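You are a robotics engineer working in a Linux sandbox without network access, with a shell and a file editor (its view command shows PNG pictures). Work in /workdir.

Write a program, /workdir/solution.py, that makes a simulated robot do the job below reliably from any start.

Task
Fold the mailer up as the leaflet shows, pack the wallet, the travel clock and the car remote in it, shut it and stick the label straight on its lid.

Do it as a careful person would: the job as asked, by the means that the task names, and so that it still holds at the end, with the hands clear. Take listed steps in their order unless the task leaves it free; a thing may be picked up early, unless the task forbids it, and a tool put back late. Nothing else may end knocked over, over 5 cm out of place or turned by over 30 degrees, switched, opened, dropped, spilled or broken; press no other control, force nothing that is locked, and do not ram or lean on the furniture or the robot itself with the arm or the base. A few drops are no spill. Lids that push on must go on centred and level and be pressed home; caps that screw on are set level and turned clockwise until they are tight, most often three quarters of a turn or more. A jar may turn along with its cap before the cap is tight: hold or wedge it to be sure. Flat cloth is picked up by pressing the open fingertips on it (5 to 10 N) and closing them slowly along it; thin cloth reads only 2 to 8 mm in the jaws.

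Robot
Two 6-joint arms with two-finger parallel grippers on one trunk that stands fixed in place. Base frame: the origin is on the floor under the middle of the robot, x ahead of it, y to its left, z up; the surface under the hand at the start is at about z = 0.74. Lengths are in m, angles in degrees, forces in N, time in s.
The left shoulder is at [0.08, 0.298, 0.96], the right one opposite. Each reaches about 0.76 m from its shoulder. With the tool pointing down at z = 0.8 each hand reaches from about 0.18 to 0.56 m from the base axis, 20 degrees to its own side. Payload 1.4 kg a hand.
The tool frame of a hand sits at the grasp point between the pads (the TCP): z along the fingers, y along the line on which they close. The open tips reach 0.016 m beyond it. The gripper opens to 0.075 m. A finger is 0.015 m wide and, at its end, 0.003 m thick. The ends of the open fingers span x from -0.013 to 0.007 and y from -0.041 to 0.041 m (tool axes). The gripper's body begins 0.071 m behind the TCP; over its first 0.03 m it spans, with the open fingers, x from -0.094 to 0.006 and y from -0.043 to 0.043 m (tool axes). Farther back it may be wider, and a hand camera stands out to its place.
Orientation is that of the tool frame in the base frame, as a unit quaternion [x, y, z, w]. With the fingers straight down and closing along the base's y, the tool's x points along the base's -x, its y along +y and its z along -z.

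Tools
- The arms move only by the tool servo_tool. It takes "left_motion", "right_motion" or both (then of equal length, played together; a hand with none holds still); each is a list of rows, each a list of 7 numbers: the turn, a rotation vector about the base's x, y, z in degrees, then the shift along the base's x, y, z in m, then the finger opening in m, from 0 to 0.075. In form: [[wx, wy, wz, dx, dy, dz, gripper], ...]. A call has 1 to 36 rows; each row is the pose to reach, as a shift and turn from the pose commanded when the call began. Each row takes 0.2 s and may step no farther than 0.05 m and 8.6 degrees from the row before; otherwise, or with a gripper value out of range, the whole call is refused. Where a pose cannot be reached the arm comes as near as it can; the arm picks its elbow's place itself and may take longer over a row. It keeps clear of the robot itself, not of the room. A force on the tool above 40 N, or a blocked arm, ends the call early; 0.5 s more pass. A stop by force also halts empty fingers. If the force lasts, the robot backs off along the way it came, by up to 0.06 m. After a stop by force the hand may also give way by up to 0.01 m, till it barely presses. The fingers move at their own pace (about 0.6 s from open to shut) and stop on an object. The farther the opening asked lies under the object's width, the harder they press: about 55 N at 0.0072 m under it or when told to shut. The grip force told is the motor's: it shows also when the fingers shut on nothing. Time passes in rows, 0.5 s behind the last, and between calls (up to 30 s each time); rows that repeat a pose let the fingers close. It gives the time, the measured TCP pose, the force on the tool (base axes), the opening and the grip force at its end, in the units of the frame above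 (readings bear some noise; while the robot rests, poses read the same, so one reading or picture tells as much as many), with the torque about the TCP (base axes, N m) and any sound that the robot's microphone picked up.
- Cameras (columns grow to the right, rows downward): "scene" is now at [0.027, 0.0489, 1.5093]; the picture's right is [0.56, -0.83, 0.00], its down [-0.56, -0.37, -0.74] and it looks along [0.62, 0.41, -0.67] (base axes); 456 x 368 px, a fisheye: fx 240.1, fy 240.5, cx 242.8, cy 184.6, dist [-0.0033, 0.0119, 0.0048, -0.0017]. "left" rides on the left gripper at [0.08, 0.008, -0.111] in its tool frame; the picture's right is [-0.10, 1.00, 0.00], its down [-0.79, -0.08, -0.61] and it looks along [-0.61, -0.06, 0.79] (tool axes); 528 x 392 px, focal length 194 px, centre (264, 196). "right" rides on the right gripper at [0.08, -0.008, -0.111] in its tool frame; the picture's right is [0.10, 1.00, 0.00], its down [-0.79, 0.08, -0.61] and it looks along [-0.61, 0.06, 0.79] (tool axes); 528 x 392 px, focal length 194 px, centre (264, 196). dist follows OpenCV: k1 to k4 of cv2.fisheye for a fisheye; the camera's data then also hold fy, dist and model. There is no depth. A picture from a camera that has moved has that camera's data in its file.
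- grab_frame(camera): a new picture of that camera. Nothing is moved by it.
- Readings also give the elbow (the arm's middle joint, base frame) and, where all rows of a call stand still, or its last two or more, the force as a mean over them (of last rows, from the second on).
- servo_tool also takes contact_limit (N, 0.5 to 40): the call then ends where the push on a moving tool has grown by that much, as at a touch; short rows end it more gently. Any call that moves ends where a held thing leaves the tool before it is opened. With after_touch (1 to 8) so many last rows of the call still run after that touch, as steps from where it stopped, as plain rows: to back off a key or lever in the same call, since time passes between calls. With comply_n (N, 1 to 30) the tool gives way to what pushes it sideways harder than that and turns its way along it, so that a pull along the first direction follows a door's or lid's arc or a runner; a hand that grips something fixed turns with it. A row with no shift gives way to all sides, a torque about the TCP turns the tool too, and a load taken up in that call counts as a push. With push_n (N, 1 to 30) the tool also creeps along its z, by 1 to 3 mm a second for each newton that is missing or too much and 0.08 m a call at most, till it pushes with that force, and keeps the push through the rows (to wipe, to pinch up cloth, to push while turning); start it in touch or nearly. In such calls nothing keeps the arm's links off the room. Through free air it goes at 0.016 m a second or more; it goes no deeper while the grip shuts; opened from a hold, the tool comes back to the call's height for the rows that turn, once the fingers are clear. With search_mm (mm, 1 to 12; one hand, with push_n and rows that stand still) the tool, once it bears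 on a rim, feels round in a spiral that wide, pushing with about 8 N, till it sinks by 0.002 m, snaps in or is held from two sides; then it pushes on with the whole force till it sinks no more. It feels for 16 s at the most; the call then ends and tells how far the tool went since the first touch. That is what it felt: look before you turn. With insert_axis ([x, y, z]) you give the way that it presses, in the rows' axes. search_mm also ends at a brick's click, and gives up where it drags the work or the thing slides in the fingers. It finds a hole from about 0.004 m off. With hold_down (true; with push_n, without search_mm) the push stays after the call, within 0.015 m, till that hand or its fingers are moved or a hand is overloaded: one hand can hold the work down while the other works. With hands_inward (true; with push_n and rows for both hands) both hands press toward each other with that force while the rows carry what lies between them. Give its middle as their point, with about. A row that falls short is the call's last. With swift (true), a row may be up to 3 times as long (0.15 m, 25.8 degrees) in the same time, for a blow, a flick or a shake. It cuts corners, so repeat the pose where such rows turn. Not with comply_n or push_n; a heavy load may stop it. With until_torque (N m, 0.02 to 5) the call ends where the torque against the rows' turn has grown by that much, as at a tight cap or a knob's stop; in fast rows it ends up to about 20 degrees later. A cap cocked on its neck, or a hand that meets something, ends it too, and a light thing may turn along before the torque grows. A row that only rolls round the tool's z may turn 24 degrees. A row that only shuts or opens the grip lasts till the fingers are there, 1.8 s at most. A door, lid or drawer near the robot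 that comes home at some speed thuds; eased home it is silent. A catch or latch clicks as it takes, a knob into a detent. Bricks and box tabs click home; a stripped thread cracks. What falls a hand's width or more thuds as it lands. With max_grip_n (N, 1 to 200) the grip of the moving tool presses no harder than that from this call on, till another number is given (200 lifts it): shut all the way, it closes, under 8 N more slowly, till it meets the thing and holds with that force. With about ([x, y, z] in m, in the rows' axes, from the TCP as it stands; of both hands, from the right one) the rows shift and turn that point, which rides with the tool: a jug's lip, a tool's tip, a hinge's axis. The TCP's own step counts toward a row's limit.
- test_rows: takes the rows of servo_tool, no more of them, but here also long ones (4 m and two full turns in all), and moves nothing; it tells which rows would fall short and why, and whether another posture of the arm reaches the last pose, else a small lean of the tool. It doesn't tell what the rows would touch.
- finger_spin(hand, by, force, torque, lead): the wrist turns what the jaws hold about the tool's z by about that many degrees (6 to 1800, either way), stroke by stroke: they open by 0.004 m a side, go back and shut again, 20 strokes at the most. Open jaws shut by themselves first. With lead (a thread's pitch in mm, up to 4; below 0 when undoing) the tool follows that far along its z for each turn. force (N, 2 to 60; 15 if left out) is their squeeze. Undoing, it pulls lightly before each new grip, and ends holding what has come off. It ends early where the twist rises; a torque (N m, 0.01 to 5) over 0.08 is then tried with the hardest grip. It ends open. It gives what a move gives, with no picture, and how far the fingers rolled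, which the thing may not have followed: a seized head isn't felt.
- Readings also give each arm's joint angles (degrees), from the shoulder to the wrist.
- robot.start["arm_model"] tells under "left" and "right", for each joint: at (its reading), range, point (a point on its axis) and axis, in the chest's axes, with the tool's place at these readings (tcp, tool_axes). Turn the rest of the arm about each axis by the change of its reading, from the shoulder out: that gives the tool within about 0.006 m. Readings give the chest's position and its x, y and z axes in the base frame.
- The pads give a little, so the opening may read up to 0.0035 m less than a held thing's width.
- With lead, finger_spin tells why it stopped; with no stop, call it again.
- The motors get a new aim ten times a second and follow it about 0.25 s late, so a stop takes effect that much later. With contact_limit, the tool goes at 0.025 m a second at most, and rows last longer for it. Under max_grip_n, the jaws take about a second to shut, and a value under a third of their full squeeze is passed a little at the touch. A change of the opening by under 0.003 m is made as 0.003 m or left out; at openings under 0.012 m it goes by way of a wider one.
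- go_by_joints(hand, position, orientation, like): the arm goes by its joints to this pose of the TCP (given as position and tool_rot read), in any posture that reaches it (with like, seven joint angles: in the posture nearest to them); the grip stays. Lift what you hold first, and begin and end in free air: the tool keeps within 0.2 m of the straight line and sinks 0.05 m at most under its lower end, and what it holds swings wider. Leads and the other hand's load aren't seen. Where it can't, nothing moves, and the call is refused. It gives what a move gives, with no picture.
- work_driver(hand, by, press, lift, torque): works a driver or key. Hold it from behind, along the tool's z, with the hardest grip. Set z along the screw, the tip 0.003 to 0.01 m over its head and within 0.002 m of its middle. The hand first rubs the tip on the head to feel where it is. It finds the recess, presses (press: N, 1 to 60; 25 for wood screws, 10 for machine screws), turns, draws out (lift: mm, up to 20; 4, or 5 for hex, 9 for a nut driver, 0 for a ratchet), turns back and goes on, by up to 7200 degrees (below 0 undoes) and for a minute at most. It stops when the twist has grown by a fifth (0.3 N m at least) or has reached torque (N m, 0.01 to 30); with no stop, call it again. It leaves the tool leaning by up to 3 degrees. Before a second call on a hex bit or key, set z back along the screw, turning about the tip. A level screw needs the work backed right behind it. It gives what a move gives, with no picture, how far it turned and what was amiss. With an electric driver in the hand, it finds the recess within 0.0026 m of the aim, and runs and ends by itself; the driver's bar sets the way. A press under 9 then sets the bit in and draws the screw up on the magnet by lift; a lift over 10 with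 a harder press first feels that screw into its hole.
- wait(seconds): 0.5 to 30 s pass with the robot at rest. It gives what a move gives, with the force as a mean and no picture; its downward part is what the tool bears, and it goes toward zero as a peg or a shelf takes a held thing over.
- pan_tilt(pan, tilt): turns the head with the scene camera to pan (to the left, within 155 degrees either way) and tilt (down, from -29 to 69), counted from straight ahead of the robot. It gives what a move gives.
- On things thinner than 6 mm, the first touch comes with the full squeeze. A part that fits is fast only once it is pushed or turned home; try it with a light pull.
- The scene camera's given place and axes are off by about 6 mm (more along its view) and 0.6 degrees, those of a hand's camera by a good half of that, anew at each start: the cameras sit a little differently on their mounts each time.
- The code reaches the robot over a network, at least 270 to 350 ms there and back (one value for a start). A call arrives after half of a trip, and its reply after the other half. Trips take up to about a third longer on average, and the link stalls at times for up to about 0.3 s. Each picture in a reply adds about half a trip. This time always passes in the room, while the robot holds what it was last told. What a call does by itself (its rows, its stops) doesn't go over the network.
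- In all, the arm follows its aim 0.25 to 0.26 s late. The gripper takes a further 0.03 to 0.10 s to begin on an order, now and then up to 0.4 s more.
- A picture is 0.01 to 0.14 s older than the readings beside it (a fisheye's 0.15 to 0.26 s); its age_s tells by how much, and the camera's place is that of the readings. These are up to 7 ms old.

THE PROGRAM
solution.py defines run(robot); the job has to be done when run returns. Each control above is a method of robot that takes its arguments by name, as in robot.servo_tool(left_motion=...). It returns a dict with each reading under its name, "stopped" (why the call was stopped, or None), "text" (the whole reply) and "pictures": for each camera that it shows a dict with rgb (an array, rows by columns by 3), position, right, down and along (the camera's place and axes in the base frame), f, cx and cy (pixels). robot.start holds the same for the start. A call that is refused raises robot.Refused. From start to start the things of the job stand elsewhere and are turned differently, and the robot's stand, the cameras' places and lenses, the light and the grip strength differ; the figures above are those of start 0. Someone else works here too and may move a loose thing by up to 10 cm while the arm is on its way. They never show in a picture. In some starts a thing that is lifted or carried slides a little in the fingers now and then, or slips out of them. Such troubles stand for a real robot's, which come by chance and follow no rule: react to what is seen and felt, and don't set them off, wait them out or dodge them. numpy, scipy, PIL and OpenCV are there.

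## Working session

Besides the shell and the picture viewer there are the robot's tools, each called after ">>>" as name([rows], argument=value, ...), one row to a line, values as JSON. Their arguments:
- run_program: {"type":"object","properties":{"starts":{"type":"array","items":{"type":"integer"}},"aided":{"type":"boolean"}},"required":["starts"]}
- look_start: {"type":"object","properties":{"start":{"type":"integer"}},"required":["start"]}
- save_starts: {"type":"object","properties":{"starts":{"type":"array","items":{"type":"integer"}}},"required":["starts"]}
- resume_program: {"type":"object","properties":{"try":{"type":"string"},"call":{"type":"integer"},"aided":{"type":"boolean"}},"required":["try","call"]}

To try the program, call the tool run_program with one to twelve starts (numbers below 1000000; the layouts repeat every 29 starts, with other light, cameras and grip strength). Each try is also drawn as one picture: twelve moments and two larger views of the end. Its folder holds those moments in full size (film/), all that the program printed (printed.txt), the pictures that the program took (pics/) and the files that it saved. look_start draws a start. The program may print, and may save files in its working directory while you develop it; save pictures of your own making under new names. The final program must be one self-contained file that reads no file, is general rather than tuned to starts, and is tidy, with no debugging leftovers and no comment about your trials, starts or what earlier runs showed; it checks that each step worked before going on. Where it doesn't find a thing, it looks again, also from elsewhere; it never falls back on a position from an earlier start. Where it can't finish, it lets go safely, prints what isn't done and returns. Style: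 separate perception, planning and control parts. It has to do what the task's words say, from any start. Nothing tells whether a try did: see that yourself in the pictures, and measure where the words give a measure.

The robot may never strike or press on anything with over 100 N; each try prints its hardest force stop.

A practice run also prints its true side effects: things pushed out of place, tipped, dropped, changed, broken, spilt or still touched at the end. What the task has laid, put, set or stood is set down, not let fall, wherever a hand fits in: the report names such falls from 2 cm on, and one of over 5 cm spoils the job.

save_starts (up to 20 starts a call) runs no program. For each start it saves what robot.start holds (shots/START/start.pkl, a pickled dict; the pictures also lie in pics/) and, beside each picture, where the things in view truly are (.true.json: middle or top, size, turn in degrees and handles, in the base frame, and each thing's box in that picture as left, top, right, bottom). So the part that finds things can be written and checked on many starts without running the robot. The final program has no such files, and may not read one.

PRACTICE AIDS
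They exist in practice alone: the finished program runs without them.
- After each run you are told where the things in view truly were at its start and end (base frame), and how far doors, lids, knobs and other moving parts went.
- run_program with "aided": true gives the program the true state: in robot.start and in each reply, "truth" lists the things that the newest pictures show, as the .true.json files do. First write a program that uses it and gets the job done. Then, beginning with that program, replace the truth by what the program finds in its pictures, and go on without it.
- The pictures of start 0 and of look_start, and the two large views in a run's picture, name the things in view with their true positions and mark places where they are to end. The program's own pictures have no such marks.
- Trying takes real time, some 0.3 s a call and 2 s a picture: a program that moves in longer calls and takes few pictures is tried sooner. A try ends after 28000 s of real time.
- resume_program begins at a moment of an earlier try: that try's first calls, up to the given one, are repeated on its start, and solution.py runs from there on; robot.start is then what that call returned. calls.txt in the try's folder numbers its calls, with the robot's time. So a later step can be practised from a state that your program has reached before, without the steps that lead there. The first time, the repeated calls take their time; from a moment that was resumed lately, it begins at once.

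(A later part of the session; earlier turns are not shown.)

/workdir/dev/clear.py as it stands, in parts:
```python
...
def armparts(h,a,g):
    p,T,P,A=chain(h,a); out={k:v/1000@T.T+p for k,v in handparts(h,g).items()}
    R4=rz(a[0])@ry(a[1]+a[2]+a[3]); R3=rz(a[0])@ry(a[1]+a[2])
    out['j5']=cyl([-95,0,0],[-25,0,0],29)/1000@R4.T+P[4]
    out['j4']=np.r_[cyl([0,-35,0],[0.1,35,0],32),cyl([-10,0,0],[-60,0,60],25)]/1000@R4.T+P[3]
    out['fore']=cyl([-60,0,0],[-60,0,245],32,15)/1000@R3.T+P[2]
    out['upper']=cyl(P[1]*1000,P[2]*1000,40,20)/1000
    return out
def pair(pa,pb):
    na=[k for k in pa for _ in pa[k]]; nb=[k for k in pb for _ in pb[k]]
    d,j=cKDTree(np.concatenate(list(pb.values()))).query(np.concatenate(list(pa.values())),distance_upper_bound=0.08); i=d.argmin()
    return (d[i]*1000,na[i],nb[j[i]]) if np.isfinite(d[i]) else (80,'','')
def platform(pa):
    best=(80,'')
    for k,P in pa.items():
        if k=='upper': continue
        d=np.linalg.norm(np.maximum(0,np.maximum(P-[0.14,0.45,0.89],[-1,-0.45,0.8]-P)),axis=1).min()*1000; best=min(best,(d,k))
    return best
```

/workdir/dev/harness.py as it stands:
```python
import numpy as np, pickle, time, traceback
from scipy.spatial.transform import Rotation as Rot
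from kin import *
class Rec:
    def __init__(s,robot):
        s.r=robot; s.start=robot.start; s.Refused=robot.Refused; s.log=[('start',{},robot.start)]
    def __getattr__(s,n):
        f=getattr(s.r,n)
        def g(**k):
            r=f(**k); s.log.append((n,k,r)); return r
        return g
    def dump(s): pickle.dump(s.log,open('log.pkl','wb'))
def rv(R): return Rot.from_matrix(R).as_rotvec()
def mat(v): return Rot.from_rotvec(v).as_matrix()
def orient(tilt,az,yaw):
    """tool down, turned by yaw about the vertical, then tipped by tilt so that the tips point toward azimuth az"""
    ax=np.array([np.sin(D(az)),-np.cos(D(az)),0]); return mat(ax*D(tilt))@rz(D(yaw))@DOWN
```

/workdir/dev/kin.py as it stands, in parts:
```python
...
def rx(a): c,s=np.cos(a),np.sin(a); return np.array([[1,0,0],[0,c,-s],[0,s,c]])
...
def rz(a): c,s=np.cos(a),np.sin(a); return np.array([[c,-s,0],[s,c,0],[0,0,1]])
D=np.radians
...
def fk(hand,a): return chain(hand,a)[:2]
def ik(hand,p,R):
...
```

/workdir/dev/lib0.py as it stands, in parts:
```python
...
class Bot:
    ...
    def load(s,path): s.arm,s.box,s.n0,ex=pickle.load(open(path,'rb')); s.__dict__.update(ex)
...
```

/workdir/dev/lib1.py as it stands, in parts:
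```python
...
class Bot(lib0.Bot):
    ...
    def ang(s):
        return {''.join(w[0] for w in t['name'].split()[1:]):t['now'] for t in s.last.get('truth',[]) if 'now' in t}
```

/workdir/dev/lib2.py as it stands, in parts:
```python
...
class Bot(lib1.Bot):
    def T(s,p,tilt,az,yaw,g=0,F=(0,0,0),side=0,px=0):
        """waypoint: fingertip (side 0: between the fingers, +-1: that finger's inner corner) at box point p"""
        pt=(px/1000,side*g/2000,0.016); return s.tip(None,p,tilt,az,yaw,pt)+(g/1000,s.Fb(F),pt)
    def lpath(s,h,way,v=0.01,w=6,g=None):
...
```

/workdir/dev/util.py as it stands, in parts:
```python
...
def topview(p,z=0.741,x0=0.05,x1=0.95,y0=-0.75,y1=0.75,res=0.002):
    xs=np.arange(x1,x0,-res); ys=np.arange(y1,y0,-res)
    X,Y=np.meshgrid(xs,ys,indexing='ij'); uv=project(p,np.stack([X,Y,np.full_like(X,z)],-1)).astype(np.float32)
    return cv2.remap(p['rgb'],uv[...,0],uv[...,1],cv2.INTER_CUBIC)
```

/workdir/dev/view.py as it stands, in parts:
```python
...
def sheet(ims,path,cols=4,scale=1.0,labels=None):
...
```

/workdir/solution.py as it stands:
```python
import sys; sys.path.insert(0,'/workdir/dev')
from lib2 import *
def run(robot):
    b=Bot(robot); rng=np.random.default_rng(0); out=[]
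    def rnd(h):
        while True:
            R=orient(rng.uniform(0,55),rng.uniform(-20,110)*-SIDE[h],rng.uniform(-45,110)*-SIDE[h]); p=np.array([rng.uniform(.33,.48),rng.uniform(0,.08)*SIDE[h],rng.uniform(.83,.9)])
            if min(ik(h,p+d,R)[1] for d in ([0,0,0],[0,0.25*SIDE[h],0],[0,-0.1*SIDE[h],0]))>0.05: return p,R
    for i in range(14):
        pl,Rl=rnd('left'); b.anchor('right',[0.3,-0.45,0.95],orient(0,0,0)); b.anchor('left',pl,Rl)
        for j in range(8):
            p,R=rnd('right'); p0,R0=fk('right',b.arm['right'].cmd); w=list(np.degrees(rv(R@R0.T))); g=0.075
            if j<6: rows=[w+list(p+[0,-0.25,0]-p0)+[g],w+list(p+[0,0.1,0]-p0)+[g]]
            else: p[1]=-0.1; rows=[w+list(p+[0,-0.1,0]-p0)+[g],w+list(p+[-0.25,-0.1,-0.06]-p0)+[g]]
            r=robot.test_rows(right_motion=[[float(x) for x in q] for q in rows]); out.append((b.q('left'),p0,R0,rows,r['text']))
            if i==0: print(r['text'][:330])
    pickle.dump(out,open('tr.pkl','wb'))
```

View /workdir/start0/pics/000_scene.png

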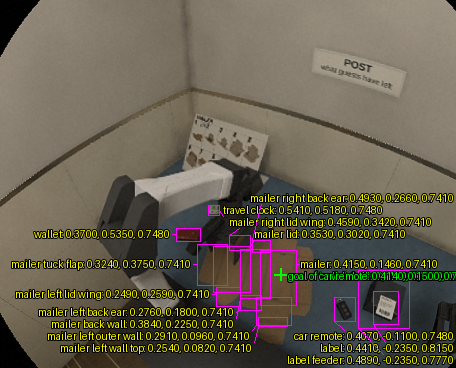

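```bash
cd /workdir; ls runs/021_start11 runs/021_start11/film; cat runs/021_start11/printed.txt | cut -c1-220; cat runs/021_start11/solution.py 2>/dev/null; cat shots/11/pics/000_scene.true.json | head -c 2500
```

```text
runs/021_start11:
calls.txt
film
film.png
log.pkl
printed.txt
solution.py

runs/021_start11/film:
00_54s.png
01_54s.png
02_62s.png
03_62s.png
04_62s.png
05_62s.png
06_69s.png
07_69s.png
08_69s.png
09_69s.png
10_71s.png
11_71s.png
down l [24 90  0] [-1 -1 23] r [  37 -128    1] [0 0 3]  [0 0 2] 0 0
on l [25 84 -2] [-1  2 23] r [  36 -116    2] [ 1 -8  2]  [0 0 2] 0 0
NOTE right hand out of reach, approached as far as the arm can row 8 (row 8: the arm would meet the other arm; short by 0.004 m and 0.0 degrees)
Traceback (most recent call last):
  File "solution.py", line 13, in run
    b.move(0.004,r=[A(a,8,min(2,0.5+a*0.1)) for a in np.linspace(a0,a1,4)]); b.look('r'); b.st(a1)
    ~~~~~~^^^^^^^^^^^^^^^^^^^^^^^^^^^^^^^^^^^^^^^^^^^^^^^^^^^^^^^^^^^^^^^^^
  File "/workdir/dev/lib2.py", line 25, in move
    s.play({{'l':'left','r':'right'}[h]:s.lpath({'l':'left','r':'right'}[h],w,v) for h,w in k.items()},hold)
    ~~~~~~^^^^^^^^^^^^^^^^^^^^^^^^^^^^^^^^^^^^^^^^^^^^^^^^^^^^^^^^^^^^^^^^^^^^^^^^^^^^^^^^^^^^^^^^^^^^^^^^^^
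  File "/workdir/dev/lib1.py", line 15, in play
    return super().play(out,hold,**kw)
           ~~~~~~~~~~~~^^^^^^^^^^^^^^^
  File "/workdir/dev/lib0.py", line 62, in play
    if 'out of reach' in k: raise RuntimeError(k)
                            ^^^^^^^^^^^^^^^^^^^^^
RuntimeError: right hand out of reach, approached as far as the arm can
import sys; sys.path.insert(0,'/workdir/dev')
from lib2 import *
def run(robot):
    b=Bot(robot); b.load('/workdir/runs/005_start11/cal.pkl'); T=b.T
    try:
        H=lambda z,F=(0,0,0): T([25,95,z],20,-45,-45,0,F)
        P=lambda y,z,F=(0,0,0),t=12,x=35: T([x,y,z],t,0,90,60,F,1)
        def A(a,n,f,r=170): c,s=cs(a); return P(49-r*c,0.5+r*s,(0,n*c+f*s,f*c-n*s))
        b.goto(l=H(60),r=P(-130,90))
        b.move(l=[H(3),H(3,[0,0,-20])],r=[P(-127,10),P(-127,1),P(-127,1,(0,0,-1.5))]); b.st('down')
        b.move(0.002,r=[P(-123,0,(0,2,-1.5)),P(-120,0,(0,4,-3)),P(-120,0,(0,8,-3))],l=[H(3,[0,0,-20])]*3+[H(3,[0,-4,-20])]); b.st('on')
        for a0,a1 in ((0,5),(5,15),(15,30),(30,45)):
            b.move(0.004,r=[A(a,8,min(2,0.5+a*0.1)) for a in np.linspace(a0,a1,4)]); b.look('r'); b.st(a1)
        b.move(0.006,r=[A(35,4,0.5),A(30,0,0,171),A(30,0,0,185)],l=[H(3,[0,0,-20])]); b.look('r','scene'); b.st('off'); b.save('prised')
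        b.move(l=[H(3),H(30)]); b.look('l','scene'); b.st('free')
    finally: b.r.dump()
{"time_s": 0.0, "things": [{"name": "mailer", "centre": [0.388, 0.004, 0.741], "size": [0.196, 0.098, 0.003], "yaw": -81.0, "tilt": 0, "foot_top_z": [0.74, 0.743], "box": [201, 192, 262, 229]}, {"name": "wallet", "centre": [0.401, 0.49, 0.748], "size": [0.092, 0.056, 0.016], "yaw": 153.0, "tilt": 0, "foot_top_z": [0.74, 0.756], "box": [92, 199, 116, 226]}, {"name": "mailer inside", "top": [0.392, 0.005, 0.743], "size": [0.152, 0.071], "yaw": -81.0}, {"name": "travel clock", "centre": [0.325, 0.33, 0.748], "size": [0.072, 0.05, 0.016], "yaw": 50.0, "tilt": 0, "foot_top_z": [0.74, 0.756], "box": [126, 219, 151, 242]}, {"name": "car remote", "centre": [0.535, -0.195, 0.748], "size": [0.078, 0.034, 0.016], "yaw": 34.0, "tilt": 0, "foot_top_z": [0.74, 0.756], "box": [273, 163, 291, 180]}, {"name": "label", "centre": [0.376, -0.354, 0.815], "size": [0.062, 0.07, 0.0], "yaw": -106.0, "tilt": 0, "foot_top_z": [0.815, 0.816], "box": [329, 185, 347, 206]}, {"name": "mailer left inner wall", "centre": [0.355, 0.213, 0.741], "handles": [[0.35, 0.24, 0.741]], "moves": "turns", "axis": [0.99, 0.16, 0.0], "pivot": [0.36, 0.178, 0.741], "now": -0.0, "shut_open": [90.0, 0.0], "box": [160, 208, 182, 236]}, {"name": "mailer left wall top", "centre": [0.361, 0.175, 0.741], "moves": "turns", "axis": [0.99, 0.16, 0.0], "pivot": [0.361, 0.172, 0.741], "now": -0.0, "shut_open": [90.0, 0.0], "box": [179, 207, 184, 232]}, {"name": "mailer left outer wall", "centre": [0.367, 0.137, 0.741], "moves": "turns", "axis": [0.99, 0.16, 0.0], "pivot": [0.372, 0.102, 0.741], "now": -0.0, "shut_open": [90.0, 0.0], "box": [181, 202, 205, 234]}, {"name": "label feeder", "centre": [0.422, -0.367, 0.777], "size": [0.12, 0.118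, 0.075], "yaw": -106.0, "tilt": 0, "foot_top_z": [0.74, 0.815], "box": [315, 167, 353, 210]}, {"name": "mailer left back ear", "centre": [0.451, 0.133, 0.741], "handles": [[0.445, 0.147, 0.741]], "moves": "turns", "axis": [0.99, 0.16, 0.0], "pivot": [0.457, 0.112, 0.741], "now": 0.0, "shut_open": [90.0, 0.0], "box": [187, 186, 202, 205]}, {"name": "mailer left front ear", "centre": [0.288, 0.107, 0.741], "handles": [[0.289, 0.122, 0.741]], "moves": "turns", "axis": [0.99, 0.16, 0.0], "pivot": [0.289, 0.085, 0.741], "now": -0.0, "shut_open": [90.0, 0.0], "box": [193, 229, 209, 250]}, {"name": "mailer left lid wing", "centre": [0.534, 0.142, 0.741], "handles": [[0.538, 0.171, 0.741]], "moves": "turns", "axis": [0.99, 0.16, 0.0], "pivot": [0.538, 0.116, 0.741], "now": 0.0, "shut
```

```bash
cd /workdir; cat > dev/t8.py <<'E'
import sys,re,pickle; sys.path.insert(0,'/workdir/dev')
from clear import *
from harness import *
L=pickle.load(open('/workdir/runs/022_start11/tr.pkl','rb'))
for i,(ql,p0,R0,rows,text) in enumerate(L):
    if i<3: print(text)
    m=re.findall(r'row (\d+)[^.]*?short by ([\d.]+) m',text)
    j=i%8
    if len(m)==1 and m[0][0]=='2':
        s=float(m[0][1]); pa=p0+rows[0][3:6]; pb=p0+rows[1][3:6]; R=mat(D(rows[1][:3]))@R0
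        p=pb-(pb-pa)/np.linalg.norm(pb-pa)*s; a,mg=ik('right',p,R); A=armparts('right',a,0.075)
        print(i,j,round(mg,2),pair(A,armparts('left',ql,0.075)) if j<6 else platform(A))
E
python3 dev/t8.py | cut -c1-400 | head -120
```

```text
every row is in reach
right hand would fall short: row 2 (row 2: the arm would meet the other arm; short by 0.12 m and 0.0 degrees; no clear posture reaches the last pose from here)
1 1 0.77 (np.float64(1.3161363282533043), 'j5', 'rail')
every row is in reach
3 3 0.9 (np.float64(8.197699263628074), 'motor', 'f-')
6 6 0.19 (np.float64(0.0), 'cam')
7 7 0.52 (np.float64(24.43392006297229), 'f+')
8 0 0.51 (np.float64(2.165854783052424), 'f+', 'rail')
9 1 0.45 (np.float64(1.1384725694509434), 'f+', 'rail')
10 2 0.91 (np.float64(0.5348657803419762), 'rail', 'cam')
11 3 0.66 (np.float64(0.7473977732898262), 'rail', 'rail')
12 4 0.71 (np.float64(3.8873678175796766), 'j5', 'rail')
13 5 0.74 (np.float64(1.9816271384572384), 'motor', 'cam')
14 6 0.31 (np.float64(21.270234147034355), 'f+')
15 7 0.11 (np.float64(2.283430550936605), 'cam')
19 3 0.42 (np.float64(0.9021301597393927), 'rail', 'f-')
22 6 0.13 (np.float64(23.62348757130972), 'cam')
23 7 0.39 (np.float64(22.371626237789823), 'f+')
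26 2 1.14 (np.float64(0.6942266525104694), 'f+', 'f-')
30 6 0.27 (np.float64(24.43770203338702), 'f+')
31 7 0.29 (np.float64(0.0), 'cam')
34 2 0.87 (np.float64(3.0053706611398487), 'j5', 'cam')
38 6 0.17 (np.float64(22.130481392317325), 'cam')
39 7 0.46 (np.float64(0.0), 'cam')
40 0 0.81 (np.float64(3.443360304386766), 'j5', 'j4')
41 1 1.14 (np.float64(0.6599987595139748), 'f+', 'rail')
42 2 1.05 (np.float64(1.2781735084259287), 'f+', 'cam')
43 3 0.63 (np.float64(2.1357047059324095), 'f-', 'f-')
44 4 1.02 (np.float64(0.4043070944084804), 'rail', 'cam')
45 5 1.06 (np.float64(1.3385139324162494), 'rail', 'cam')
46 6 0.1 (np.float64(0.0), 'cam')
47 7 0.38 (np.float64(0.0), 'cam')
48 0 0.78 (np.float64(4.670575994669608), 'f+', 'f-')
54 6 0.47 (np.float64(6.891346592653614), 'f+')
55 7 0.39 (np.float64(0.0), 'cam')
57 1 1.06 (np.float64(0.37793304152362495), 'f+', 'f-')
58 2 0.79 (np.float64(0.66943763522733), 'f+', 'f-')
59 3 1.2 (np.float64(0.6023085989285991), 'motor', 'f-')
60 4 0.97 (np.float64(0.6685704707929684), 'f+', 'f-')
62 6 0.17 (np.float64(6.910977671814312), 'f+')
63 7 0.39 (np.float64(6.213954191636284), 'cam')
64 0 1.01 (np.float64(0.8427640578137292), 'rail', 'rail')
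65 1 0.9 (np.float64(1.3167578543823013), 'rail', 'rail')
66 2 0.89 (np.float64(0.9068282114364434), 'rail', 'rail')
67 3 0.7 (np.float64(1.368137950394715), 'rail', 'rail')
68 4 0.97 (np.float64(0.5883639843413324), 'f+', 'rail')
70 6 0.49 (np.float64(9.049768540835224), 'f+')
71 7 0.04 (np.float64(23.237998433367213), 'cam')
72 0 0.68 (np.float64(1.011409824918505), 'f+', 'f-')
73 1 0.97 (np.float64(4.147548640683325), 'f+', 'rail')
74 2 0.61 (np.float64(0.8464796892551685), 'f+', 'f-')
75 3 1.12 (np.float64(1.4879228703219607), 'f+', 'f-')
76 4 0.97 (np.float64(0.5756721574488678), 'rail', 'rail')
77 5 0.93 (np.float64(0.8829173885407303), 'f+', 'f-')
78 6 0.45 (np.float64(21.07279591981459), 'f-')
79 7 0.24 (np.float64(0.0), 'cam')
81 1 1.03 (np.float64(0.18548115569261037), 'rail', 'rail')
84 4 1.17 (np.float64(1.794245222084761), 'f-', 'f-')
86 6 0.25 (np.float64(3.409425508104441), 'cam')
87 7 0.32 (np.float64(0.0), 'cam')
88 0 1.15 (np.float64(3.121761855188088), 'f+', 'f+')
89 1 0.94 (np.float64(8.946276513238088), 'rail', 'j5')
90 2 0.84 (np.float64(0.7607333897276237), 'rail', 'f-')
91 3 0.95 (np.float64(2.111082677854033), 'j5', 'j5')
92 4 0.71 (np.float64(1.0068031874644607), 'rail', 'rail')
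93 5 0.89 (np.float64(3.353486574882956), 'j5', 'j4')
94 6 0.41 (np.float64(0.0), 'f+')
95 7 0.46 (np.float64(19.101277981155963), 'cam')
96 0 0.52 (np.float64(1.267716177486102), 'rail', 'rail')
97 1 0.99 (np.float64(0.6149648588309503), 'f+', 'motor')
99 3 0.68 (np.float64(3.8651724051207283), 'f-', 'f-')
100 4 1.11 (np.float64(0.27213543431434484), 'rail', 'f+')
102 6 0.33 (np.float64(0.0), 'cam')
103 7 0.47 (np.float64(0.8253009656947197), 'cam')
104 0 0.85 (np.float64(1.4366078290248148), 'f+', 'f-')
105 1 0.75 (np.float64(0.43494962906697054), 'rail', 'f-')
110 6 0.37 (np.float64(0.0), 'cam')
111 7 0.53 (np.float64(14.774752270496128), 'f+')
```

```bash
cd /workdir; cat > dev/geo.py <<'E'
"""articulated mailer and clearance checks (mm, box frame)"""
import numpy as np
from kin import *
from harness import orient, mat, rv
from clear import armparts, pair, handparts
def mirror(P): return [(-x,y) for x,y in P[::-1]]
def rect(x0,x1,y0,y1): return [(x0,y0),(x1,y0),(x1,y1),(x0,y1)]
EAR=[(95,52.5),(140.6,57),(140.6,102.5),(115.6,117.2),(95,118.7)]
WING=[(87,123),(110,128.2),(120,134.2),(130.3,142.2),(140.6,152.3),(149.6,163.5),(149.6,186.9),(87,209)]
# name: parent, hinge point, axis, outline
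PAN={'base':(None,None,None,rect(-98,98,-49,49)),
 'fw':('base',(0,-49),(-1,0),rect(-95,95,-120.7,-49)),
 'bw':('base',(0,49),(1,0),rect(-95,95,49,120)),
 'l':('bw',(0,120),(1,0),rect(-87,87,120,215)),
 'tf':('l',(0,215),(1,0),[(-83,215),(83,215),(83,260),(77,274.5),(63,280.5),(-63,280.5),(-77,274.5),(-83,260)])}
for k,s in (('r',1),('l',-1)):
    m=(lambda P:P) if s>0 else mirror
    PAN[k+'fe']=('fw',(95*s,0),(0,-s),m([(x,-y) for x,y in EAR[::-1]]))
    PAN[k+'be']=('bw',(95*s,0),(0,-s),m(EAR))
    PAN[k+'lw']=('l',(87*s,0),(0,-s),m(WING))
    PAN[k+'ow']=('base',(98*s,0),(0,-s),m(rect(98,170,-51,51)))
    PAN[k+'wt']=(k+'ow',(170*s,0),(0,-s),m(rect(170,176,-47,47)))
    PAN[k+'iw']=(k+'wt',(176*s,0),(0,-s),m([(176,-47),(246.2,-43.6),(249,0),(246.2,43.6),(176,47)]))
def frames(ang,R0=np.eye(3),t0=np.zeros(3)):
    F={}
    for k,(par,h,ax,_) in PAN.items():
        if par is None: F[k]=(R0,t0); continue
        R=mat(np.array([*ax,0.])*D(ang.get(k,0))); h=np.array([*h,1.5]); Rp,tp=F[par]; F[k]=(Rp@R,Rp@(h-R@h)+tp)
    return F
def on(ang,k,x,y,z=1.5):
    R,t=frames(ang)[k]; return R@[x,y,z]+t
EDG={}
for k,v in PAN.items():
    P=np.array(v[3],float); d=np.roll(P,-1,0)-P; n=np.stack([d[:,1],-d[:,0]],1); n/=np.linalg.norm(n,axis=1,keepdims=True); EDG[k]=(n,(n*P).sum(1))
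def pdist(F,k,P):
    R,t=F[k]; Q=(P-t)@R; n,c=EDG[k]; a=(Q[:,:2]@n.T-c).max(1); b=abs(Q[:,2]-1.5)-1.5
    return np.hypot(np.maximum(a,0),np.maximum(b,0))
class Scene:
    def __init__(s,box): s.box=np.array(box,float); s.M=rz(D(box[2])); s.c=np.array([box[0],box[1],0.74])
    def arm(s,h,p,tilt,az,yaw,g=0,side=0,px=0,pz=16,F=None):
        R=rz(D(s.box[2]+90))@(orient(tilt,az,yaw) if np.isscalar(tilt) else tilt); tip=s.M@np.array(p)/1000+s.c
        a,m=ik(h,tip-R@np.array([px,side*g/2,pz])/1000,R); A=armparts(h,a,g/1000)
        return dict(h=h,a=a,m=m,parts=A,tip=tip)
    def vsbox(s,A,F,skip=(),near=22):
        best=(99,'','')
        for part,P in A['parts'].items():
            if part in('upper',): continue
            Q=(P-s.c)@s.M*1000; far=np.linalg.norm(P-A['tip'],axis=1)*1000>near
            if part[0]=='f' and part!='fore': far=((P-A['tip'])@fk(A['h'],A['a'])[1][:,2])<-near/1000
            if far.any(): best=min(best,(Q[far,2].min(),part,'table'))
            for k in F:
                q=Q[far] if k in skip else Q
                if len(q): best=min(best,(pdist(F,k,q).min(),part,k))
        return best
def plat(A):
    best=(99,'')
    for k,P in A['parts'].items():
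        if k=='upper': continue
        front=0.14 if k=='cam' else 0.165
        d=np.linalg.norm(np.maximum(0,np.maximum(P-[front,0.45,0.89],[-1,-0.45,0.8]-P)),axis=1).min()*1000; best=min(best,(d,k))
    return best
def fmt(t): return '%.0f'%t[0]+':'+'/'.join(t[1:])
def draw(S,arms,F,views=((-60,25),(0,89),(0,5),(-90,5)),size=400):
    import cv2
    out=[]
    for az,el in views:
        V=(rz(D(az))@rx(-D(el))); im=np.full((size,size,3),255,np.uint8); sc=size/620
        def pr(Q): X=(np.asarray(Q,float)-[0,30,90])@V; return np.stack([size/2+sc*X[...,0],size/2-sc*X[...,2]],-1)
        for A,c in zip(arms,((220,120,120),(120,120,220))):
            for P in A['parts'].values():
                u=pr((P-S.c)@S.M*1000).astype(int); u=u[((u>=0)&(u<size)).all(1)]; im[u[:,1],u[:,0]]=c
        for k,(R,t) in F.items():
            cv2.polylines(im,[(pr(np.array([(x,y,1.5) for x,y in PAN[k][3]])@R.T+t)*8).astype(np.int32)],True,(0,0,0),1,cv2.LINE_AA,3)
        out.append(im)
    return np.hstack(out)
E
python3 dev/t7.py | head -40; cat runs/005_start11/solution.py | head -30
```

```text
0 | box 0.41 0.15   22 | wal 0.37 0.54  -57 | clo 0.54 0.52  -55 | rem 0.41 -0.11   50 | fee 0.49 -0.23  -90 | lab 0.44 -0.23  -90
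1 | box 0.45 0.01 -132 | wal 0.36 0.34   89 | clo 0.30 0.17   55 | rem 0.41 -0.28   38 | lab 0.35 -0.43  -96
2 | box 0.38 -0.07  -39 | wal 0.31 0.39   -1 | clo 0.52 0.28    6 | rem 0.26 -0.52  117 | fee 0.51 -0.44  -96 | lab 0.46 -0.44  -96
3 | box 0.45 -0.03  -96 | wal 0.26 0.14  173 | clo 0.27 0.35  132 | rem 0.36 -0.31  -38 | fee 0.37 -0.48 -105 | lab 0.33 -0.47 -105
4 | box 0.42 0.05  -88 | wal 0.52 0.45  -65 | clo 0.35 0.42   59 | rem 0.62 -0.16 -148 | lab 0.57 -0.28 -111
5 | box 0.32 0.00 -100 | wal 0.36 0.36  103 | clo 0.50 0.35  -82 | rem 0.57 -0.24   64 | fee 0.44 -0.43  -80 | lab 0.39 -0.44  -80
6 | box 0.42 0.17   79 | wal 0.37 0.44  -65 | clo 0.53 0.55    0 | rem 0.35 -0.23 -124 | lab 0.58 -0.20 -108
7 | box 0.26 0.12 -111 | wal 0.24 0.49   13 | clo 0.44 0.46   -3 | rem 0.38 -0.25    9 | lab 0.51 -0.17  -53
8 | box 0.55 0.13  106 | wal 0.49 0.42  128 | clo 0.61 0.42 -116 | rem 0.49 -0.43  -71 | lab 0.65 -0.34  -76
9 | box 0.45 0.13 -113 | wal 0.49 0.51  -95 | rem 0.48 -0.15  127 | lab 0.70 -0.30  -85
10 | box 0.25 0.03  -95 | wal 0.55 0.19  -36 | clo 0.42 0.30   70 | rem 0.63 -0.19  124 | fee 0.46 -0.45  -55 | lab 0.42 -0.48  -55
11 | box 0.39 0.00  -81 | wal 0.40 0.49  153 | clo 0.33 0.33   50 | rem 0.54 -0.20   34 | fee 0.42 -0.37 -106 | lab 0.38 -0.35 -106
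12 | box 0.39 0.19  -98 | wal 0.46 0.49  -46 | clo 0.61 0.61  142 | rem 0.65 -0.07 -148 | fee 0.57 -0.25  -95 | lab 0.52 -0.25  -95
13 | box 0.46 0.05  -88 | wal 0.49 0.46  -73 | clo 0.69 0.40 -104 | rem 0.73 -0.08    8 | fee 0.54 -0.33  -71 | lab 0.50 -0.34  -71
14 | box 0.24 -0.05  -95 | wal 0.43 0.17   71 | clo 0.52 0.32 -165 | rem 0.40 -0.30   11 | lab 0.52 -0.36  -98
15 | box 0.35 0.01  -93 | wal 0.24 0.21 -102 | clo 0.32 0.44 -124 | rem 0.22 -0.34   77 | lab 0.51 -0.27  -85
16 | box 0.41 0.09  -86 | wal 0.63 0.44   55 | clo 0.52 0.36  -49 | rem 0.75 -0.09  118 | lab 0.55 -0.31  -91
17 | box 0.30 0.03  -88 | wal 0.48 0.28   39 | clo 0.34 0.45  133 | rem 0.38 -0.31 -167 | lab 0.54 -0.19 -105
18 | box 0.21 0.17  -82 | wal 0.34 0.56 -147 | clo 0.36 0.43  148 | rem 0.24 -0.20  115 | fee 0.43 -0.28  -89 | lab 0.38 -0.28  -89
19 | box 0.38 0.05  -81 | wal 0.55 0.34 -153 | clo 0.51 0.45  123 | rem 0.54 -0.14   -5 | fee 0.44 -0.33  -87 | lab 0.39 -0.33  -87
20 | box 0.43 0.17  -84 | wal 0.55 0.39   -3 | clo 0.63 0.58  -27 | rem 0.38 -0.13 -120 | lab 0.56 -0.14 -106
21 | box 0.47 0.10  -88 | wal 0.32 0.35  119 | clo 0.51 0.48  170 | rem 0.39 -0.24   50 | lab 0.57 -0.33  -94
22 | box 0.43 0.08 -119 | wal 0.29 0.39   62 | clo 0.41 0.42   62 | rem 0.27 -0.22  132 | lab 0.57 -0.32  -54
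23 | box 0.38 0.20  -90 | wal 0.33 0.57    2 | clo 0.48 0.48   43 | rem 0.24 -0.16   33 | lab 0.47 -0.27  -67
24 | box 0.37 0.12 -120 | wal 0.51 0.49  130 | clo 0.59 0.37   86 | rem 0.57 -0.09   52 | lab 0.61 -0.21 -125
25 | box 0.50 0.10   -3 | wal 0.36 0.41   67 | clo 0.50 0.56  -80 | rem 0.46 -0.11   41 | fee 0.50 -0.39  -92 | lab 0.46 -0.39  -92
26 | box 0.46 0.09 -136 | wal 0.37 0.34   91 | clo 0.46 0.41  -40 | rem 0.38 -0.20  -41
27 | box 0.39 0.13 -117 | wal 0.44 0.48 -125 | clo 0.58 0.39  -90 | rem 0.66 -0.06 -139 | fee 0.63 -0.25 -101 | lab 0.58 -0.24 -101
28 | box 0.34 0.06 -127 | wal 0.56 0.19  -97 | clo 0.41 0.38   45 | rem 0.40 -0.26 -104 | lab 0.54 -0.42 -120
import sys; sys.path.insert(0,'/workdir/dev')
from lib0 import *
def run(robot):
    b=Bot(robot)
    try:
        for h in SIDE: b.anchor(h,[0.25,0.45*SIDE[h],1.0],orient(0,0,30*SIDE[h]))
        b.last=b.r.pan_tilt(pan=0,tilt=62)
        b.calibrate([0.388,0.004,D(-80.7)]); b.save('cal')
        # look at the right gripper with the left camera
        b.go('left',[0.36,0.12,0.93],orient(60,-90,-90))
        for g in (0.075,0.0):
            for yaw in (0,45,90,135) if g else (0,90,135):
                R=orient(0,0,yaw); b.go('right',np.array([0.36,-0.08,0.84])+R@[0.044,0,0],R,g); b.pic('left')
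        b.pic('right')
    finally: b.r.dump()Traceback (most recent call last):
  File "/workdir/dev/t7.py", line 15, in <module>
    print(T['label'],T['label feeder'],T.keys())
                     ~^^^^^^^^^^^^^^^^
KeyError: 'label feeder'
```

View /workdir/v/all0.png

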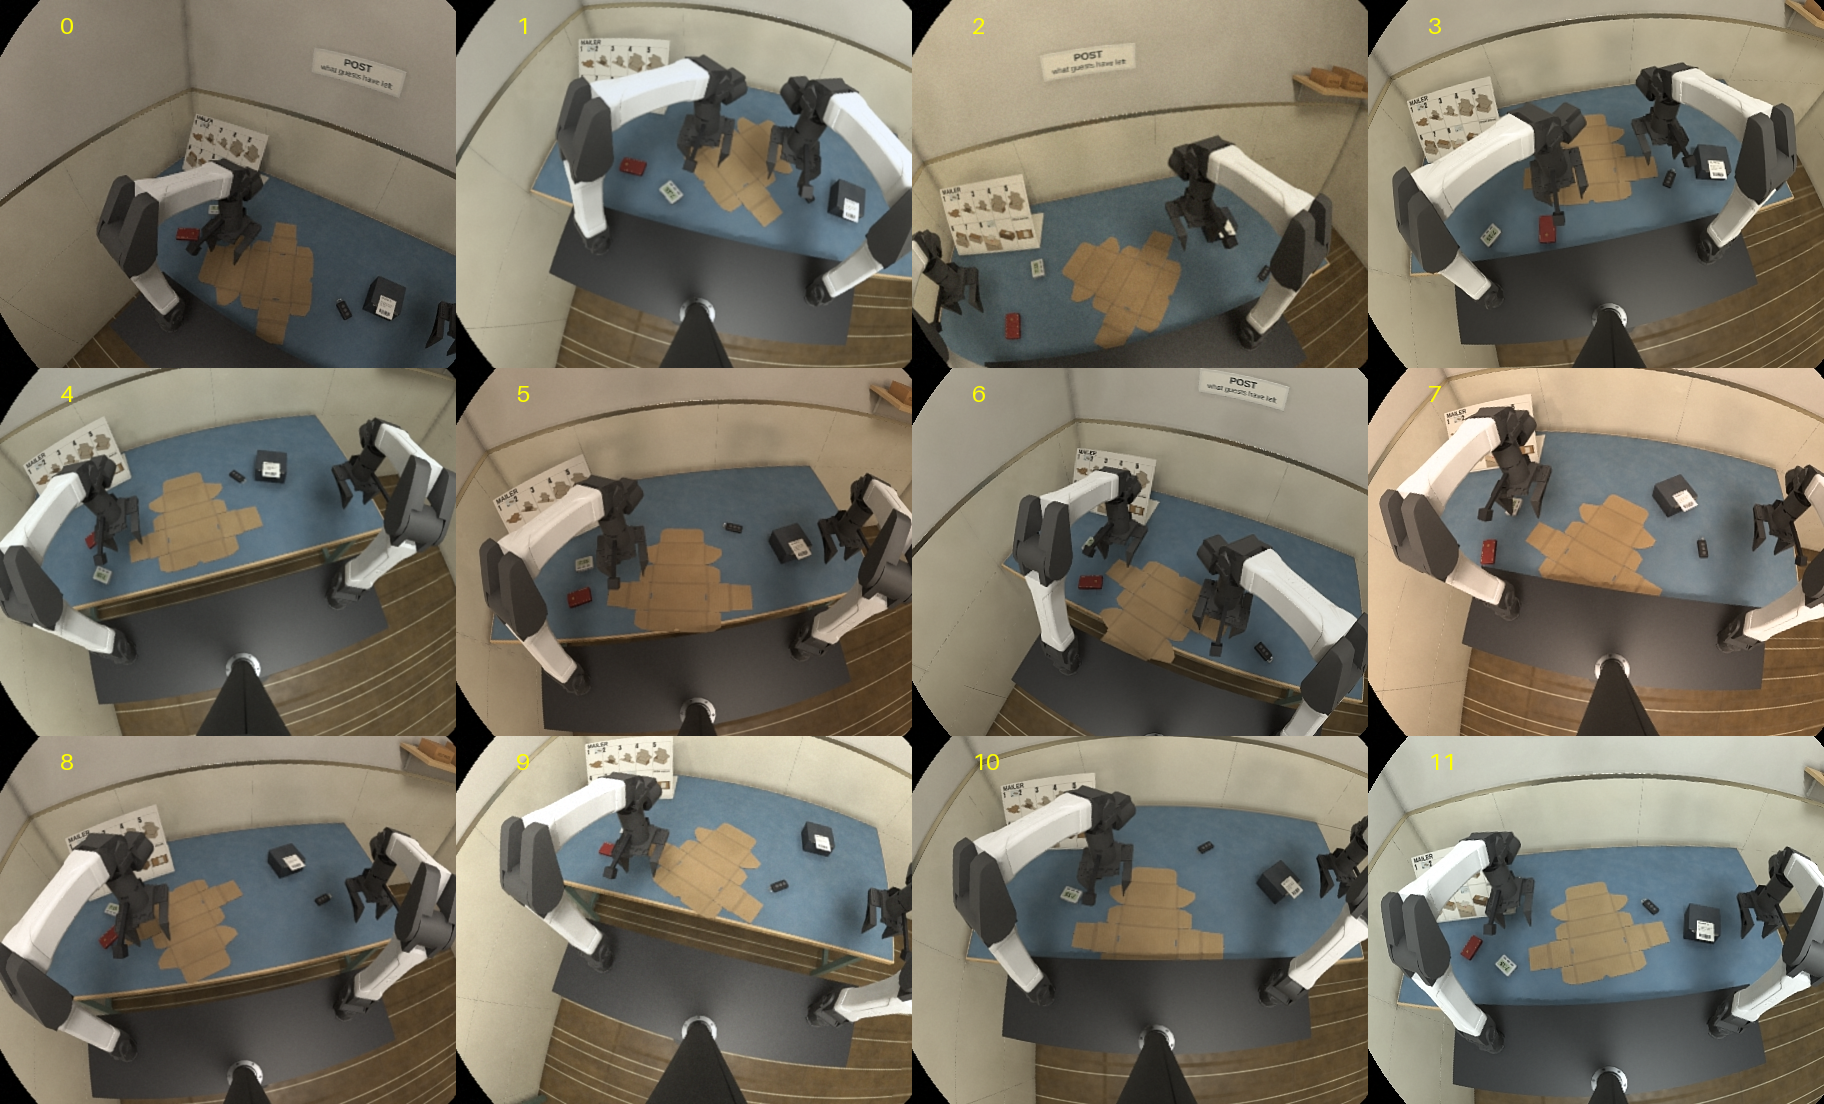

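```bash
cd /workdir; cat > dev/d1.py <<'E'
import sys,itertools; sys.path.insert(0,'/workdir/dev')
from geo import *
def mirrorF(th,fw=5):
    R=rx(-D(th)); h=np.array([0,49,1.5]); return frames({'bw':th,'fw':fw},R,h-R@h)
for box in ((0.38,0.0,-90),(0.42,0.04,-90),(0.42,0.12,-90),(0.45,0.04,-90),(0.42,0.04,-75)):
    S=Scene(box); res=[]; Fs=[mirrorF(104),mirrorF(0,0)]
    for x,tilt,az,yaw in itertools.product((-60,-20),(15,30,45),(-70,-90,-110,-125),(-60,-90,-120)):
        A=S.arm('left',(x,110,3),tilt,az,yaw)
        if A['m']<0.05: continue
        c=min(S.vsbox(A,F,skip=('bw','l'),near=30) for F in Fs); res.append((round(c[0]),fmt(c),x,tilt,az,yaw,round(A['m'],2)))
    res.sort(reverse=True); print(box,len(res),res[:6])
E
time python3 dev/d1.py
```

```text
(0.38, 0.0, -90) 56 [(10, '10:f+/llw', -60, 45, -110, -60, np.float64(0.11)), (9, '9:rail/fw', -20, 45, -110, -90, np.float64(0.23)), (9, '9:rail/fw', -60, 45, -110, -90, np.float64(0.31)), (6, '6:cam/liw', -60, 30, -110, -60, np.float64(0.16)), (0, '0:rail/fw', -20, 30, -110, -90, np.float64(0.21)), (0, '0:rail/fw', -20, 15, -110, -90, np.float64(0.12))]
(0.42, 0.04, -90) 44 [(0, '0:rail/fw', -60, 30, -110, -90, np.float64(0.07)), (0, '0:rail/fw', -60, 15, -110, -90, np.float64(0.1)), (0, '0:rail/base', -60, 15, -90, -60, np.float64(0.14)), (0, '0:motor/fw', -20, 45, -90, -90, np.float64(0.66)), (0, '0:motor/fw', -20, 30, -90, -90, np.float64(0.44)), (0, '0:motor/fw', -20, 15, -70, -90, np.float64(0.36))]
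(0.42, 0.12, -90) 48 [(0, '0:rail/fw', -20, 30, -110, -90, np.float64(0.14)), (0, '0:rail/fw', -20, 15, -110, -90, np.float64(0.22)), (0, '0:rail/fw', -60, 30, -110, -90, np.float64(0.18)), (0, '0:rail/fw', -60, 15, -110, -60, np.float64(0.11)), (0, '0:rail/fw', -60, 15, -110, -90, np.float64(0.31)), (0, '0:rail/fw', -60, 15, -125, -90, np.float64(0.14))]
(0.45, 0.04, -90) 30 [(0, '0:motor/fw', -20, 45, -90, -90, np.float64(0.36)), (0, '0:motor/fw', -20, 30, -90, -90, np.float64(0.16)), (0, '0:motor/fw', -20, 15, -70, -90, np.float64(0.09)), (0, '0:motor/fw', -60, 45, -90, -90, np.float64(0.4)), (0, '0:motor/fw', -60, 30, -90, -90, np.float64(0.26)), (0, '0:motor/fw', -60, 15, -70, -90, np.float64(0.25))]
(0.42, 0.04, -75) 64 [(14, '14:f+/l', -20, 45, -110, -60, np.float64(0.3)), (13, '13:rail/fw', -60, 30, -125, -90, np.float64(0.2)), (13, '13:f+/llw', -60, 45, -125, -90, np.float64(0.06)), (10, '10:f+/llw', -60, 45, -110, -60, np.float64(0.41)), (9, '9:rail/fw', -20, 45, -110, -90, np.float64(0.48)), (9, '9:rail/fw', -60, 45, -110, -90, np.float64(0.61))]
real	0m3.369s
user	0m3.373s
sys	0m0.089s
```

```bash
cd /workdir; python3 - <<'E'
s=open('dev/lib2.py').read()
s=s.replace("side=0,px=0):","side=0,px=0,s_=0):").replace("pt=(px/1000,side*g/2000,0.016)","pt=(px/1000,side*g/2000,0.016-s_/1000)")
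open('dev/lib2.py','w').write(s)
E
cat > dev/d1.py <<'E'
import sys,itertools; sys.path.insert(0,'/workdir/dev')
from geo import *
def mirrorF(th,fw=5):
    R=rx(-D(th)); h=np.array([0,49,1.5]); return frames({'bw':th,'fw':fw},R,h-R@h)
for box in ((0.38,0.0,-90),(0.42,0.04,-90),(0.42,0.12,-90),(0.45,0.04,-90),(0.42,0.04,-75),(0.42,0.04,-105)):
    S=Scene(box); L=S.arm('left',(15,100,3),30,-90,-90); o=[]
    for th,t,s in ((0,12,0),(15,15,0),(30,22,5),(45,28,15),(60,30,15),(75,30,15)):
        A=S.arm('right',(28,49-170*np.cos(D(th)),170*np.sin(D(th))),t,0,90,50,1,0,16-s); F=mirrorF(th,0)
        o.append((th,round(A['m'],2),fmt(pair(A['parts'],L['parts'])),fmt(plat(A)),fmt(S.vsbox(L,F,('bw','l'),30))))
    print(box,round(L['m'],2)); [print('  ',*x) for x in o[::1] if x[0] in (0,45,60,75)]
E
time python3 dev/d1.py
```

```text
(0.38, 0.0, -90) 0.61
   0 1.08 80:/ 54:f+ 24:f+/bw
   45 0.93 31:j5/fore 94:f+ 24:f+/bw
   60 0.88 2:j5/fore 99: 24:f+/bw
   75 0.81 1:rail/fore 99: 23:rail/base
(0.42, 0.04, -90) 0.42
   0 0.94 80:/ 94:f+ 24:f+/bw
   45 0.84 12:j5/fore 99: 24:f+/bw
   60 0.78 1:j5/fore 99: 24:f+/bw
   75 0.61 2:f-/j4 99: 23:rail/base
(0.42, 0.12, -90) 0.66
   0 0.51 56:j4/upper 94:f+ 24:f+/bw
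   45 0.41 11:j5/upper 99: 24:f+/bw
   60 0.23 3:j4/fore 99: 24:f+/bw
   75 -0.01 2:j5/fore 99: 23:rail/base
(0.45, 0.04, -90) 0.14
   0 0.91 62:j4/upper 99: 24:f+/bw
   45 0.83 2:j5/fore 99: 24:f+/bw
   60 0.73 2:j5/fore 99: 24:f+/bw
   75 0.44 2:f-/j4 99: 23:rail/base
(0.42, 0.04, -75) 0.72
   0 1.08 80:/ 82:f+ 24:f+/bw
   45 1.03 45:j5/fore 99: 24:f+/bw
   60 0.95 15:j5/fore 99: 24:f+/bw
   75 0.8 2:f-/fore 99: 23:rail/base
(0.42, 0.04, -105) 0.16
   0 0.77 19:j4/upper 89:f+ 24:f+/bw
   45 0.6 3:j4/fore 99: 24:f+/bw
   60 0.54 3:j4/fore 99: 24:f+/bw
   75 0.39 1:j5/fore 99: 23:rail/base
real	0m0.705s
user	0m0.844s
sys	0m0.038s
```

```bash
cd /workdir; cat > dev/t9.py <<'E'
import sys; sys.path.insert(0,'/workdir/dev')
from util import *; from view import sheet
ims=[]
for s in range(29):
    p=load(s)['pictures']['scene']; im=topview(p,0.741,0.05,0.95,-0.65,0.75,0.004).copy()
    for x in (0.2,0.3,0.4,0.5,0.6,0.7): im[int((0.95-x)/0.004),::4]=(255,255,0)
    for y in (-0.4,-0.2,0,0.2,0.4): im[::4,int((0.75-y)/0.004)]=(255,255,0)
    ims.append(im)
sheet(ims,'/workdir/v/b.png',5,1.0,list(range(29)))
E
python3 dev/t9.py
```

```text
(no output)
```

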